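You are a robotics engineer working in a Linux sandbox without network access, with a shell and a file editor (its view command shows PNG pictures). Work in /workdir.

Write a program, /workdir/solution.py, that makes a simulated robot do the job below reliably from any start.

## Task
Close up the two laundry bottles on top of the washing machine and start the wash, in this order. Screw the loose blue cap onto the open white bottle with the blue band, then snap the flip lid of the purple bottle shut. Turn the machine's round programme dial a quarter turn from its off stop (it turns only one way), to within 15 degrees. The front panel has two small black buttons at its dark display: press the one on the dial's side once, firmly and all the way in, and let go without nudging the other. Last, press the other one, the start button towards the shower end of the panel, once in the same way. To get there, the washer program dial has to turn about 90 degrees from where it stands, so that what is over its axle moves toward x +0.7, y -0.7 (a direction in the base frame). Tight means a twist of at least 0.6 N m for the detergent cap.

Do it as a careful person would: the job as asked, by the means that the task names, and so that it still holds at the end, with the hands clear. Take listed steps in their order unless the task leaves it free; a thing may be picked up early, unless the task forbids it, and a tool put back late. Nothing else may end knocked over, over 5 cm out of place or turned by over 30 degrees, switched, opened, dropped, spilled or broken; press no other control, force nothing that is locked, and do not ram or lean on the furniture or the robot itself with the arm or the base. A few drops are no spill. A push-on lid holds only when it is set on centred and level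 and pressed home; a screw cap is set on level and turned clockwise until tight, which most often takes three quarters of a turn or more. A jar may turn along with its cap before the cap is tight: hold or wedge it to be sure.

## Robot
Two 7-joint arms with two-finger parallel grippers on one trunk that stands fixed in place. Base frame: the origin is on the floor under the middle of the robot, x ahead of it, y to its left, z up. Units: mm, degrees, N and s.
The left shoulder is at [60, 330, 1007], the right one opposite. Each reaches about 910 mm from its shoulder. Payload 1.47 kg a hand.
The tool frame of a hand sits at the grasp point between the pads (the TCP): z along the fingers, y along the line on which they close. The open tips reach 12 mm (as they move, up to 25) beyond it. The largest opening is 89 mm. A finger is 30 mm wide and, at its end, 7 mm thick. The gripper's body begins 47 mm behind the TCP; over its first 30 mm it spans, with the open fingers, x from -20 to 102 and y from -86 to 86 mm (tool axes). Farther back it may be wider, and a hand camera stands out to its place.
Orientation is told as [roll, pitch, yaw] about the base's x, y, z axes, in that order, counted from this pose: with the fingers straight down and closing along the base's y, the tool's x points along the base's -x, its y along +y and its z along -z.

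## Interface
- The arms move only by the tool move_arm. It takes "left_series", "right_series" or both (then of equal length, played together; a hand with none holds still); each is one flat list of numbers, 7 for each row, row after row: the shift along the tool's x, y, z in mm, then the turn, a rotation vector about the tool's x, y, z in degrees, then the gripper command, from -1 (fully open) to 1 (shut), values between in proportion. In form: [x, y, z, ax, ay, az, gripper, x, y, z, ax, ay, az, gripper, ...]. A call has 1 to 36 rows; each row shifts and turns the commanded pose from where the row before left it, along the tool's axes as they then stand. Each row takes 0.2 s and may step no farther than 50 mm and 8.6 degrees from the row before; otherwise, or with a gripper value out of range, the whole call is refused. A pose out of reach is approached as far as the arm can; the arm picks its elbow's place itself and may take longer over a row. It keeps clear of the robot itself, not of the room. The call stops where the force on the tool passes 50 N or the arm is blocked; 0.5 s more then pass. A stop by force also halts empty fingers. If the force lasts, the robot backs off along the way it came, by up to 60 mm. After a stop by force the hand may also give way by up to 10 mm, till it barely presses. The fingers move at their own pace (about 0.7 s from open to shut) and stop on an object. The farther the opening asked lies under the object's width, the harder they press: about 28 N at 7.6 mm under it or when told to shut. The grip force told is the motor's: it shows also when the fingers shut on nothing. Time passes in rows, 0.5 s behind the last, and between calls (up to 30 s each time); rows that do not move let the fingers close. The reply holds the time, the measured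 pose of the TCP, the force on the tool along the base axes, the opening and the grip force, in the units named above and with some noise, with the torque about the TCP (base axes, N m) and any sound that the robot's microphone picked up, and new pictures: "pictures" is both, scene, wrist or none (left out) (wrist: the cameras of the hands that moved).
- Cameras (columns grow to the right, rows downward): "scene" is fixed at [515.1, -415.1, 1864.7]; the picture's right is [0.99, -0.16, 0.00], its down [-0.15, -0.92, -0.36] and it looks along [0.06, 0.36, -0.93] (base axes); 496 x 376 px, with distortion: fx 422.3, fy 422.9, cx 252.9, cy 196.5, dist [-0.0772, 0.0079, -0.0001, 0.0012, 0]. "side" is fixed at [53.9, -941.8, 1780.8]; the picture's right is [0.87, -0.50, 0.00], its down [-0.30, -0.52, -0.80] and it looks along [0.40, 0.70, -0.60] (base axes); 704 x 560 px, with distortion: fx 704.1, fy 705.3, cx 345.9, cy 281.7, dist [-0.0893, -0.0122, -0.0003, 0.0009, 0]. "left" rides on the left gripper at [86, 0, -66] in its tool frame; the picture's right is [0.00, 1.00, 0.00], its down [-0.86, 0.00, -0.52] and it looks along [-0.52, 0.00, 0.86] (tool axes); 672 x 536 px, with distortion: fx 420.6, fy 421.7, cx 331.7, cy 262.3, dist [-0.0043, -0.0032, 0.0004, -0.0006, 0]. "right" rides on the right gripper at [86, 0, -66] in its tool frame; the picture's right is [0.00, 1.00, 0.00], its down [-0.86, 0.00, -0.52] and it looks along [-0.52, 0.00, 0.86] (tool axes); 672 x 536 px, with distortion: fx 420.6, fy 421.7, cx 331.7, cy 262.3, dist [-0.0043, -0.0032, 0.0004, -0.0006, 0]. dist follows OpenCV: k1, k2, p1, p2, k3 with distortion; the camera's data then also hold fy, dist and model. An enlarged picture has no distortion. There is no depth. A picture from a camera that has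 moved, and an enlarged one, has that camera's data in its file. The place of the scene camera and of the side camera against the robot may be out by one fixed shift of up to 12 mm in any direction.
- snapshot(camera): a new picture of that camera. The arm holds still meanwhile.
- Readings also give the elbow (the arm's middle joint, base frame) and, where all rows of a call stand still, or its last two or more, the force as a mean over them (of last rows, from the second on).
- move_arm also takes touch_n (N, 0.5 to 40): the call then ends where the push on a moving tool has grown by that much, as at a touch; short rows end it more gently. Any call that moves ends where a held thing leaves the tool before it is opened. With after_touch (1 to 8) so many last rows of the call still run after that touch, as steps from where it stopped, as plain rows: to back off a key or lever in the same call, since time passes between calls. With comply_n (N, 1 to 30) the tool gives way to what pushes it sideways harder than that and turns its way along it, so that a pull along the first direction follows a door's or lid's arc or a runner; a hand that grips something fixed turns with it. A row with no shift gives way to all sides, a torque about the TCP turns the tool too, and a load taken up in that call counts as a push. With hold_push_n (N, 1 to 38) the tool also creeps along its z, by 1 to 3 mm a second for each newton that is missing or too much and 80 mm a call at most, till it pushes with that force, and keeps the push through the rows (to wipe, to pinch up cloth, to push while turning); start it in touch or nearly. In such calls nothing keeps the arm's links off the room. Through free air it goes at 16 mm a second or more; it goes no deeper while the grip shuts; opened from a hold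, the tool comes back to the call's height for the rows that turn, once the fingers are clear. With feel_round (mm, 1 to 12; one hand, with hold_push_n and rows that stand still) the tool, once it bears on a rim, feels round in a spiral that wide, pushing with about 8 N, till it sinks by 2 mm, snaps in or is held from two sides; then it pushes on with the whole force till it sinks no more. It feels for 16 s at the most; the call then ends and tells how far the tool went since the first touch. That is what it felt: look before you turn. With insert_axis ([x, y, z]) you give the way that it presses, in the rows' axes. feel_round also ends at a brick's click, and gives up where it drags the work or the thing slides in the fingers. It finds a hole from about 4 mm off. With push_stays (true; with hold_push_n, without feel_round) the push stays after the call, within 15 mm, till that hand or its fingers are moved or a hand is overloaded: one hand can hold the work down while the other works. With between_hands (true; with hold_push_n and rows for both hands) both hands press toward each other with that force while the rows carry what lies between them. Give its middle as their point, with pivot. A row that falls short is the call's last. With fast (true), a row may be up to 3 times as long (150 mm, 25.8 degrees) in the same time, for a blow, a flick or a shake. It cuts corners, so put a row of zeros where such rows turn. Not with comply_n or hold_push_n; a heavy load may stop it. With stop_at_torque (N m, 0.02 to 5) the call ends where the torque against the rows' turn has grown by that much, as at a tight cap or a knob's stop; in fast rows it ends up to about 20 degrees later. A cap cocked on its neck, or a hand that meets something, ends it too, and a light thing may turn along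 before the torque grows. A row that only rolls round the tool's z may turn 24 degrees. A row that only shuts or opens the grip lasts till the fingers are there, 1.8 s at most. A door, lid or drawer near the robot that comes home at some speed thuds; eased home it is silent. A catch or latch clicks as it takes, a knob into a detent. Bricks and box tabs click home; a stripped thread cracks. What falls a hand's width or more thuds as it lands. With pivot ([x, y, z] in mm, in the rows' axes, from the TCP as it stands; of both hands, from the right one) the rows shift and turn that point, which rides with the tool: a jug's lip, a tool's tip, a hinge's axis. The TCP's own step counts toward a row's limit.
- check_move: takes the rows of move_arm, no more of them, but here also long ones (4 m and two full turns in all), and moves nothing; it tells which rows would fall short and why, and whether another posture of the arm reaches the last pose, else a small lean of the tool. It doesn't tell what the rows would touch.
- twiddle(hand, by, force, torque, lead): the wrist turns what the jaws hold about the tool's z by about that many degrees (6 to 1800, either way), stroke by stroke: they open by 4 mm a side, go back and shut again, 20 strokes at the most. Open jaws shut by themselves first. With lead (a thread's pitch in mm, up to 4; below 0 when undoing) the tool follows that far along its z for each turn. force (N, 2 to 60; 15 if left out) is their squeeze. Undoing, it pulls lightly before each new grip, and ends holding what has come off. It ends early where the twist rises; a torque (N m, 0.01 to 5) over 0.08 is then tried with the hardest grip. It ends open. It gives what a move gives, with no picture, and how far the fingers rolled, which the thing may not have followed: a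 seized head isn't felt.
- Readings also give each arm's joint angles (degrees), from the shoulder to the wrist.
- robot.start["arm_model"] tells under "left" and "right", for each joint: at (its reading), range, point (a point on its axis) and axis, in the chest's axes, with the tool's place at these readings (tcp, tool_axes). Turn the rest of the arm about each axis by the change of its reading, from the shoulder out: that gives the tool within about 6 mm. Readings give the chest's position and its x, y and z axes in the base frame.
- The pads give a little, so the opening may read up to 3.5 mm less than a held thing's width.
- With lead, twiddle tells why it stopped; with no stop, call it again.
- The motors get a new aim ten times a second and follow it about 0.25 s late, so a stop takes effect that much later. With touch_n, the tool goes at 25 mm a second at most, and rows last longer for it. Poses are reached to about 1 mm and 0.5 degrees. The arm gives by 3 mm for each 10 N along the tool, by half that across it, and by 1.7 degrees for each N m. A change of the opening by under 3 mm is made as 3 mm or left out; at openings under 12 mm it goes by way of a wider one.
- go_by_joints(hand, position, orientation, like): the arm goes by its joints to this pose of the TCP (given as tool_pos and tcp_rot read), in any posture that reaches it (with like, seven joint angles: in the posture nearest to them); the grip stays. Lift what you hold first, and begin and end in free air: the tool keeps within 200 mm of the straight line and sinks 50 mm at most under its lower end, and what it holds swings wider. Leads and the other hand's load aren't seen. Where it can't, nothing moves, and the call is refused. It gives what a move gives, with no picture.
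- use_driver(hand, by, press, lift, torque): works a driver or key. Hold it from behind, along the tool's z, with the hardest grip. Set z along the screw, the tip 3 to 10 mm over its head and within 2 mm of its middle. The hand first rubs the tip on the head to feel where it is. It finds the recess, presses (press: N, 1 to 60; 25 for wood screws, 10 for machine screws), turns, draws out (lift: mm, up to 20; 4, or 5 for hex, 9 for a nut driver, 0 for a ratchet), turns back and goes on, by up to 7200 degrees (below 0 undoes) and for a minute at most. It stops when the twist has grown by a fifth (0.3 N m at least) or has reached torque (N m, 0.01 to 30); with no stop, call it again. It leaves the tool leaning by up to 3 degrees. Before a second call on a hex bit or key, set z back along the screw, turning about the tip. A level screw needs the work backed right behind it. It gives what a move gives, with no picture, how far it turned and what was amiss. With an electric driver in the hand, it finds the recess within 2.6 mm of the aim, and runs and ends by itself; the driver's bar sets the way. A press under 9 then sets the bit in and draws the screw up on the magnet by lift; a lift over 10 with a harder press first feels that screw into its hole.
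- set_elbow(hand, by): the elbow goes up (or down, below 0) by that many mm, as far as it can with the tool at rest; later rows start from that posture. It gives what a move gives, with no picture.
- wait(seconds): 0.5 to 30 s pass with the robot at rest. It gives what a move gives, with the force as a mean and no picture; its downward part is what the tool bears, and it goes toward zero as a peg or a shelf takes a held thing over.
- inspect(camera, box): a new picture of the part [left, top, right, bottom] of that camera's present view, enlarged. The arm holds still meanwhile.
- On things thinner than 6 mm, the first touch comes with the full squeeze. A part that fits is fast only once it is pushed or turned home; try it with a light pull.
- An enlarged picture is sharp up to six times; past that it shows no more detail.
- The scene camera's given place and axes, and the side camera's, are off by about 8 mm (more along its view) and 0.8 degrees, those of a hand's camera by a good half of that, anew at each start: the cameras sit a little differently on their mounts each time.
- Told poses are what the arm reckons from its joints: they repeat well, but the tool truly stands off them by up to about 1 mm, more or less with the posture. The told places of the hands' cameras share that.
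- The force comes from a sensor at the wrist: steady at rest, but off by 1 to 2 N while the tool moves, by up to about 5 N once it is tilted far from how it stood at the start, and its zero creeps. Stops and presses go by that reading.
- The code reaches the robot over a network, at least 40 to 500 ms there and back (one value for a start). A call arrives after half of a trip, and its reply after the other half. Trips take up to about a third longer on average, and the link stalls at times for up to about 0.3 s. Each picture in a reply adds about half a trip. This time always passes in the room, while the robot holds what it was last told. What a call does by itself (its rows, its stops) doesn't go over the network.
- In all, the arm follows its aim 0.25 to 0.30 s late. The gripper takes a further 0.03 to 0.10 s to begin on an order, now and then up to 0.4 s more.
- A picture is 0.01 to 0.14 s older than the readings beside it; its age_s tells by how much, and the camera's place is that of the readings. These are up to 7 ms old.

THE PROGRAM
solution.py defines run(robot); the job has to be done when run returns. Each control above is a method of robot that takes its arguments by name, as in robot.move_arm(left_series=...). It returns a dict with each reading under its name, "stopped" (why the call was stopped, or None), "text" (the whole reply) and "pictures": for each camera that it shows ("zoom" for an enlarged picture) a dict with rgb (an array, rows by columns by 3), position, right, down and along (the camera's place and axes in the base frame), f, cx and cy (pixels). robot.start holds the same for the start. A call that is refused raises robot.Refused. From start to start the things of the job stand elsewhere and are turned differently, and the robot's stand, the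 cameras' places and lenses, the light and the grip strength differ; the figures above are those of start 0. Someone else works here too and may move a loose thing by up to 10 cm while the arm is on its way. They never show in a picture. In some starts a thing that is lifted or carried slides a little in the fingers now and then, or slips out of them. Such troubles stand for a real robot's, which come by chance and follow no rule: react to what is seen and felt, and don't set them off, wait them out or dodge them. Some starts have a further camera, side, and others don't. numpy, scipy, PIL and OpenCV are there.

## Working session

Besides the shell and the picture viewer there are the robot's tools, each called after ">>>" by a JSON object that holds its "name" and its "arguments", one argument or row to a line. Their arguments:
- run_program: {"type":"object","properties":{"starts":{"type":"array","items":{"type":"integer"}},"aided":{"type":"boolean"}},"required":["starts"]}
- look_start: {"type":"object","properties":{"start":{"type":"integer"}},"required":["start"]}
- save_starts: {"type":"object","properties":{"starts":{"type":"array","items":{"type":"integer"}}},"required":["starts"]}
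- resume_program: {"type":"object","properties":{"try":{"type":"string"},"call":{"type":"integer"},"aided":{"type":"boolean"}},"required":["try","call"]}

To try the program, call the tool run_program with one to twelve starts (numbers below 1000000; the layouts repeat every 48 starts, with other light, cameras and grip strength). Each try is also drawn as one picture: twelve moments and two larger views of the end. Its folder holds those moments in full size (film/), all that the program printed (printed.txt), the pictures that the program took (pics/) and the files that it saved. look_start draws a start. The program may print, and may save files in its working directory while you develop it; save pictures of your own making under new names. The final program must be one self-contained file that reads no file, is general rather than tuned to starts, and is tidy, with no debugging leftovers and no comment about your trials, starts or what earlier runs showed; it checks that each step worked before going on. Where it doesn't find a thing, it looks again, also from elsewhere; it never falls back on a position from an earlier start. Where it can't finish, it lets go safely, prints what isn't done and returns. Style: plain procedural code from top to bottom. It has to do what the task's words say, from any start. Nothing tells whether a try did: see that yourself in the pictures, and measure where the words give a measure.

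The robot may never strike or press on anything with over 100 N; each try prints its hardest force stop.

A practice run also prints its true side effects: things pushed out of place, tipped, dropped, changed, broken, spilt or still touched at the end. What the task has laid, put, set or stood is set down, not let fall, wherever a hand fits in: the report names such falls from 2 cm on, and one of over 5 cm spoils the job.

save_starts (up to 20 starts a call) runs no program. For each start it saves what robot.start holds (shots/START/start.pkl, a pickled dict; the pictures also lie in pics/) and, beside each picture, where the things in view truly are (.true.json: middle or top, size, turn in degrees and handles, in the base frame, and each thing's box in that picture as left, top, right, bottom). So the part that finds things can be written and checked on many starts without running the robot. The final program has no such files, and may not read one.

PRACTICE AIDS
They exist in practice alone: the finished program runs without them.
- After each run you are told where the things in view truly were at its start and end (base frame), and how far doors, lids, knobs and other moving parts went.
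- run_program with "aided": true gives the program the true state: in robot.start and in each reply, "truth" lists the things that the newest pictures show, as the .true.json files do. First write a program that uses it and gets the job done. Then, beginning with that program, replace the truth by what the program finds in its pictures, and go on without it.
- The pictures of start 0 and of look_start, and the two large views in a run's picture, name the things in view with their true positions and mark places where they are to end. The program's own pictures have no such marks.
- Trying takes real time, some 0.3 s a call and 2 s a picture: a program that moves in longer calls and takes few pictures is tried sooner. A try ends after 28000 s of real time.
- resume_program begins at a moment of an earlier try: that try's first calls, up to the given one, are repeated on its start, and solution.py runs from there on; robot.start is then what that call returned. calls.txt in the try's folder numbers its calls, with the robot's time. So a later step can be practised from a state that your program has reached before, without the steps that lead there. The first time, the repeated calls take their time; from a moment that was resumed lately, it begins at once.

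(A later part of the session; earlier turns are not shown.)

View /tmp/endcheck0.png

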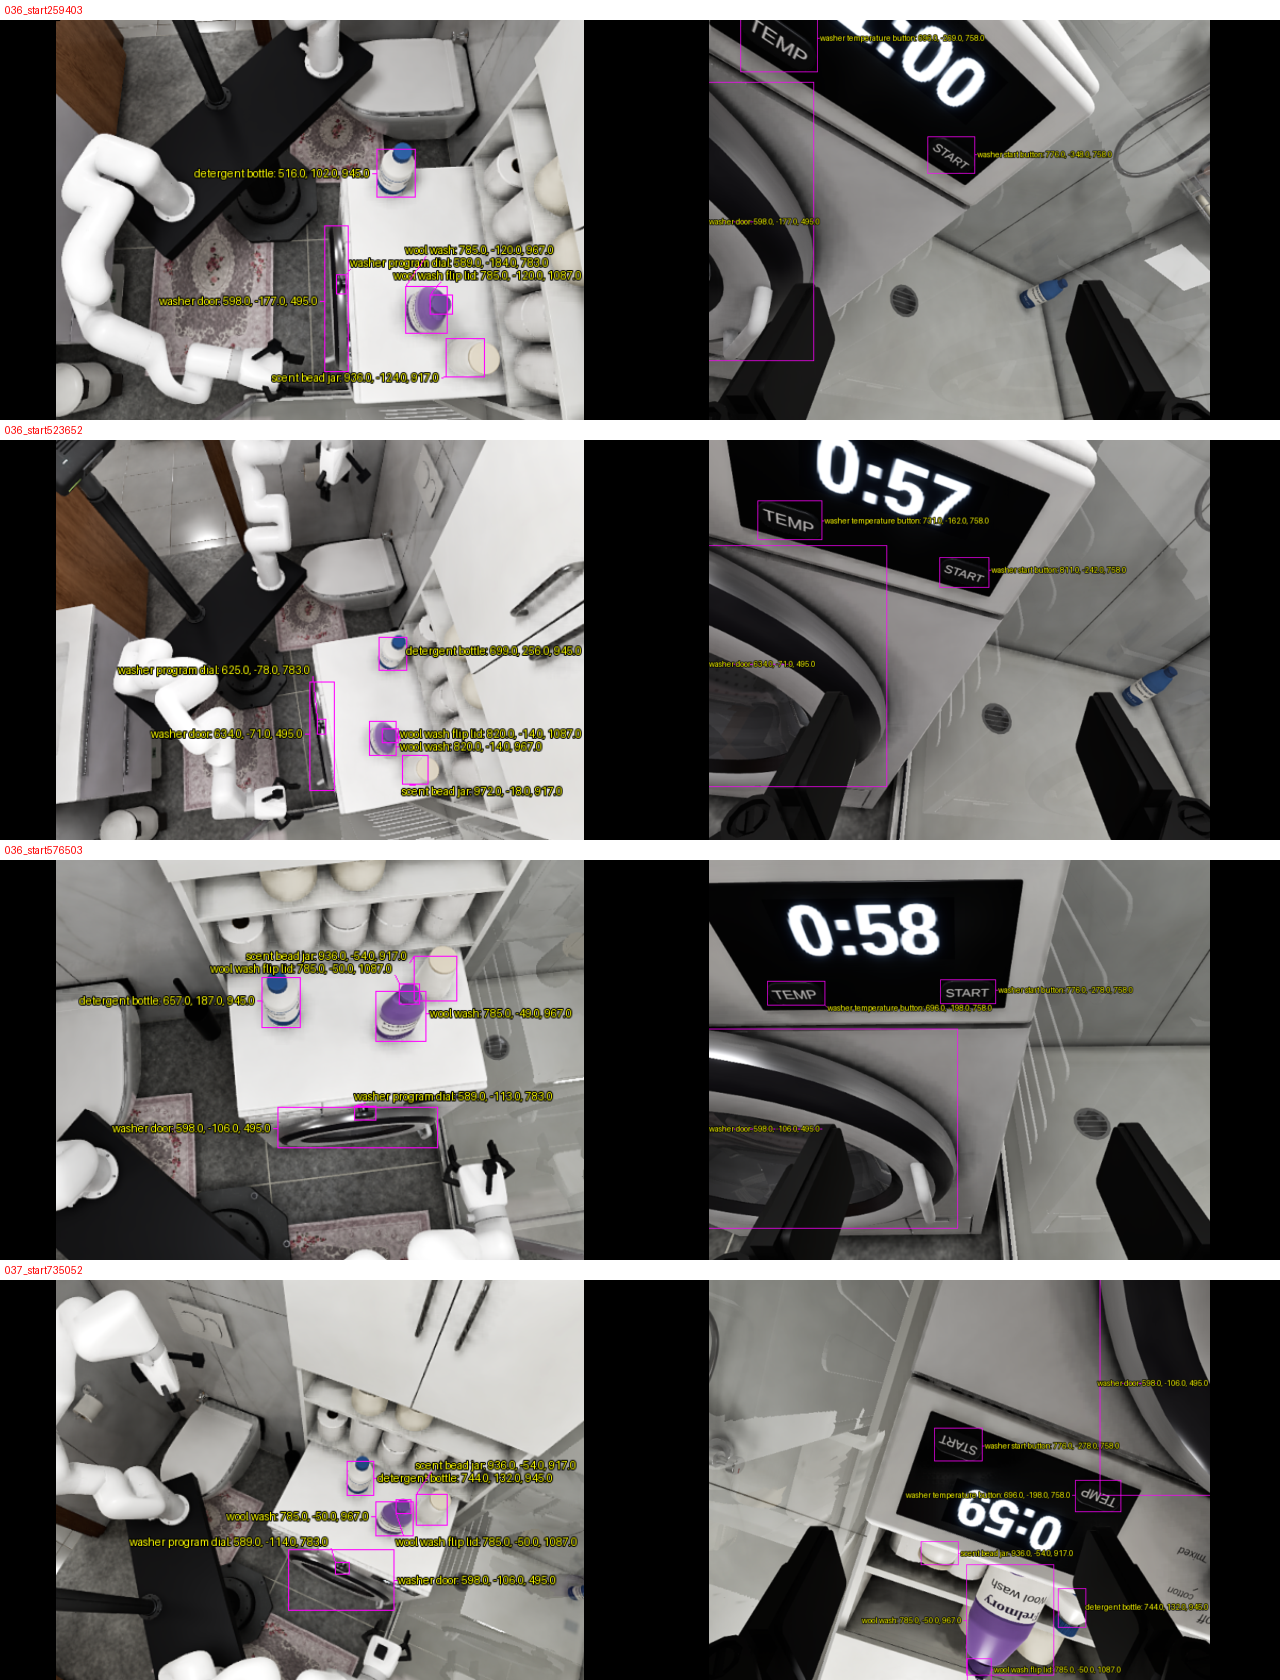

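View /tmp/endcheck1.png

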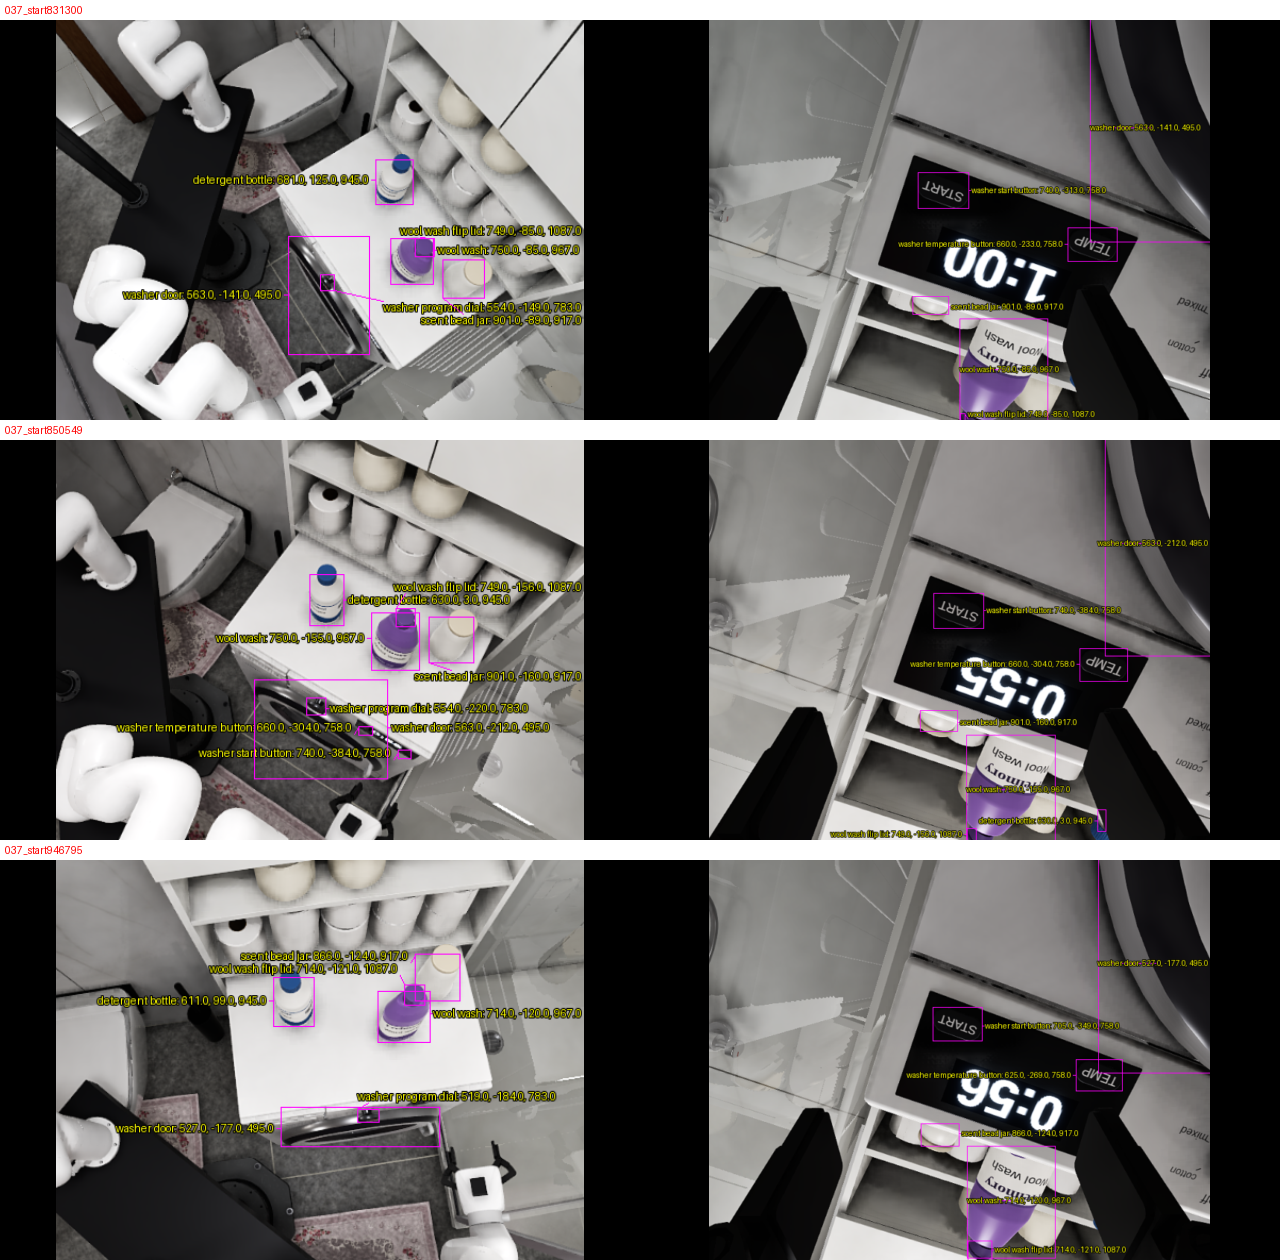

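```bash
cd /workdir && sed -n 55,92p runs/036_start259403/calls.txt | cut -c1-220; echo; grep -n -i "tight" solution.py | head -30; echo; for d in runs/036_* runs/037_*; do echo "$d $(md5sum < $d/solution.py | cut -c1-8) calls=$(wc -l < $d/calls.txt) slips=$(grep -ciE 'slip|left the|thud|drop' $d/calls.txt) printed=$(tr '\n' '|' < $d/printed.txt)"; done
```

```text
55 103.6 s move_arm
56 104.8 s move_arm
57 108.3 s move_arm
58 109.8 s move_arm
59 116.4 s move_arm
60 117.7 s move_arm
61 121.1 s move_arm
62 123.1 s move_arm
63 131.2 s move_arm
64 132.5 s move_arm
65 133.5 s move_arm
66 135.2 s move_arm
67 136.6 s move_arm
68 136.7 s snapshot
69 138.3 s move_arm
70 140.2 s move_arm
71 141.2 s move_arm
72 147.8 s move_arm
73 151.0 s move_arm
74 151.1 s snapshot
75 152.6 s move_arm
76 152.7 s snapshot
77 154.7 s move_arm
78 162.3 s move_arm
79 164.8 s move_arm
80 167.8 s move_arm
81 169.9 s move_arm
82 171.6 s move_arm
83 173.2 s move_arm
84 173.3 s snapshot
85 176.0 s go_by_joints
86 177.1 s go_by_joints
87 178.1 s go_by_joints
88 179.4 s go_by_joints
89 180.4 s go_by_joints
90 181.6 s go_by_joints
91 182.7 s go_by_joints
92 188.6 s move_arm

74:STROKE, TIGHT = 90, 0.75
1328:    """One hand holds the bottle; the other turns the cap, stroke by stroke, till it is tight.
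1348:        resists = "torque" in (stopped or "") or torque(capper)[2] - slack > TIGHT
1352:        tight = stops >= (1 if now.turned > 240 else 3)
1353:        if tight:
1359:    if not tight:
1360:        raise Trouble("the cap does not come tight")

runs/036_start100849 0454c7d0 calls=191 slips=0 printed=All done.|
runs/036_start153700 0454c7d0 calls=166 slips=0 printed=All done.|
runs/036_start206553 0454c7d0 calls=162 slips=0 printed=All done.|
runs/036_start259403 0454c7d0 calls=147 slips=0 printed=All done.|
runs/036_start312252 0454c7d0 calls=200 slips=0 printed=All done.|
runs/036_start365102 0454c7d0 calls=124 slips=0 printed=All done.|
runs/036_start417952 0454c7d0 calls=140 slips=0 printed=All done.|
runs/036_start470801 0454c7d0 calls=132 slips=0 printed=All done.|
runs/036_start523652 0454c7d0 calls=181 slips=0 printed=All done.|
runs/036_start576503 0454c7d0 calls=158 slips=0 printed=All done.|
runs/036_start629352 0454c7d0 calls=145 slips=0 printed=All done.|
runs/036_start682202 0454c7d0 calls=177 slips=0 printed=All done.|
runs/037_start735052 0454c7d0 calls=169 slips=0 printed=All done.|
runs/037_start754301 0454c7d0 calls=210 slips=0 printed=All done.|
runs/037_start773550 0454c7d0 calls=199 slips=0 printed=All done.|
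runs/037_start792802 0454c7d0 calls=125 slips=0 printed=All done.|
runs/037_start812051 0454c7d0 calls=124 slips=0 printed=All done.|
runs/037_start831300 0454c7d0 calls=175 slips=0 printed=All done.|
runs/037_start850549 0454c7d0 calls=173 slips=0 printed=All done.|
runs/037_start869798 0454c7d0 calls=116 slips=0 printed=All done.|
runs/037_start889047 0454c7d0 calls=126 slips=0 printed=All done.|
runs/037_start908297 0454c7d0 calls=165 slips=0 printed=All done.|
runs/037_start927546 0454c7d0 calls=126 slips=0 printed=All done.|
runs/037_start946795 0454c7d0 calls=162 slips=0 printed=All done.|
```

```bash
cd /workdir && sed -n 1326,1378p solution.py; sed -n 1470,1523p solution.py
```

```text
def screw_cap():
    """One hand holds the bottle; the other turns the cap, stroke by stroke, till it is tight.
    A cap that resists early may only be cocked, and is tried again with a fresh grip."""
    if now.cap_height is None:
        set_cap_on()
    capper = bring_bottle_in_reach()
    holder = other_hand(capper)
    take(holder, "bottle", approach("bottle", [holder], **holding_routes())[1], (60, 85))
    _, route = approach("bottle", [capper], least=2, **screwing_routes())
    set_opening(capper, CAP_OPENING)
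    stops = 0
    for _ in range(10):
        grip = raised(route[2], -PITCH * min(now.turned / 360, 1))
        move(capper, grip, step=10, angle=8)
        slack = torque(capper)[2]
        now.holding[capper] = "bottle"
        set_opening(capper, 0)
        if opening(capper) < 2 * CAP_RADIUS - 4:
            now.cap_height, now.cap_fell = None, True
            raise Trouble("the cap is not on the neck")
        stopped = play(capper, [(0, 0, PITCH * 3 / 360, 0, 0, 3)] * (STROKE // 3), stop_at_torque=0.85)
        resists = "torque" in (stopped or "") or torque(capper)[2] - slack > TIGHT
        stops = stops + 1 if resists else 0
        now.turned += Rotation.from_matrix(grip[:3, :3].T @ tool(capper)[:3, :3]).as_rotvec(degrees=True)[2]
        set_opening(capper, CAP_OPENING)
        tight = stops >= (1 if now.turned > 240 else 3)
        if tight:
            break
    release(capper, CAP_OPENING, 90)
    now.cap_height = CAP_SEAT - PITCH
    look(capper, "bottle")
    release(holder, FULL_OPENING, 110)
    if not tight:
        raise Trouble("the cap does not come tight")


# ------------------------------------------------------------------ the purple bottle's lid

def lid_route(heading, dip):
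    """Shut fingers come in behind the open lid, sweep it over and stop just above its front."""
    corner = placed(aimed((0, 0, 0), heading, dip), (-15, 7 * np.sign(heading), tip_reach(0)))
    points = [placed(lid_pose(angle), HINGE + (past * np.sign(heading), -lever, 8))
              for angle, lever, past in ((150, 40, 6), (110, 32, 6), (90, 32, 6), (70, 32, 6), (50, 33, 6), (30, 37, 4),
                                         (15, 44, 1))]
    poses = [aimed(point - corner, heading, dip) for point in points]
    return [backed(poses[0], 90), backed(poses[0], 60), *poses, raised(poses[-1], -12), raised(poses[-1], 30),
            backed(raised(poses[-1], 30), 90)]


def shut_lid():
    if now.lid_angle == 0:
        return
    move(hand, route[1])
    if look(hand, "panel") and np.mean(np.abs(digits() - before) > 0.4) > 0.12:
        now.pressed.add(name)
    move(hand, route[0])
    set_opening(hand, FULL_OPENING)
    if name not in now.pressed:
        del now.things["panel"]
        raise Trouble("the " + name + " button did not answer")


# ------------------------------------------------------------------ the job

def let_go():
    """Open both hands. A held cap is first put back on the washer's top; from anything else the hand draws back."""
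    for hand in sorted(HANDS, key=lambda hand: -tool(hand)[2, 3]):
        if now.holding[hand] == "cap":
            put_cap_down(hand)
        if now.holding[hand]:
            release(hand, FULL_OPENING, 90 * (opening(hand) > 30))
        set_opening(hand, FULL_OPENING)


def attempt(step):
    """Try a step up to nine times, now and then after a fresh look at everything on the washer.
    Each step takes up the work where it stands. Returns whether it is done."""
    for failures in range(9):
        try:
            if failures in (2, 5):
                survey(set(now.things) - {"panel"})
            step()
            return True
        except (Trouble, now.robot.Refused) as trouble:
            print("Trouble:", trouble)
        try:
            let_go()
        except (Trouble, now.robot.Refused) as trouble:
            print("Trouble in letting go:", trouble)
    return False


def run(robot):
    begin(robot)
    steps = [("find the washer and the things on it", find_everything), ("screw the cap on", screw_cap),
             ("shut the flip lid", shut_lid), ("put the white bottle back", put_bottle_back),
             ("turn the dial", turn_dial), ("press the temperature button", lambda: press_button("temperature")),
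             ("press the start button", lambda: press_button("start"))]
    undone = []
    for number, (task, step) in enumerate(steps):
        if not attempt(step):
            undone.append(task)
            if step is not put_bottle_back:
                undone += [later for later, _ in steps[number + 1:]]
                break
    print("Not done: " + "; ".join(undone) if undone else "All done.")
```

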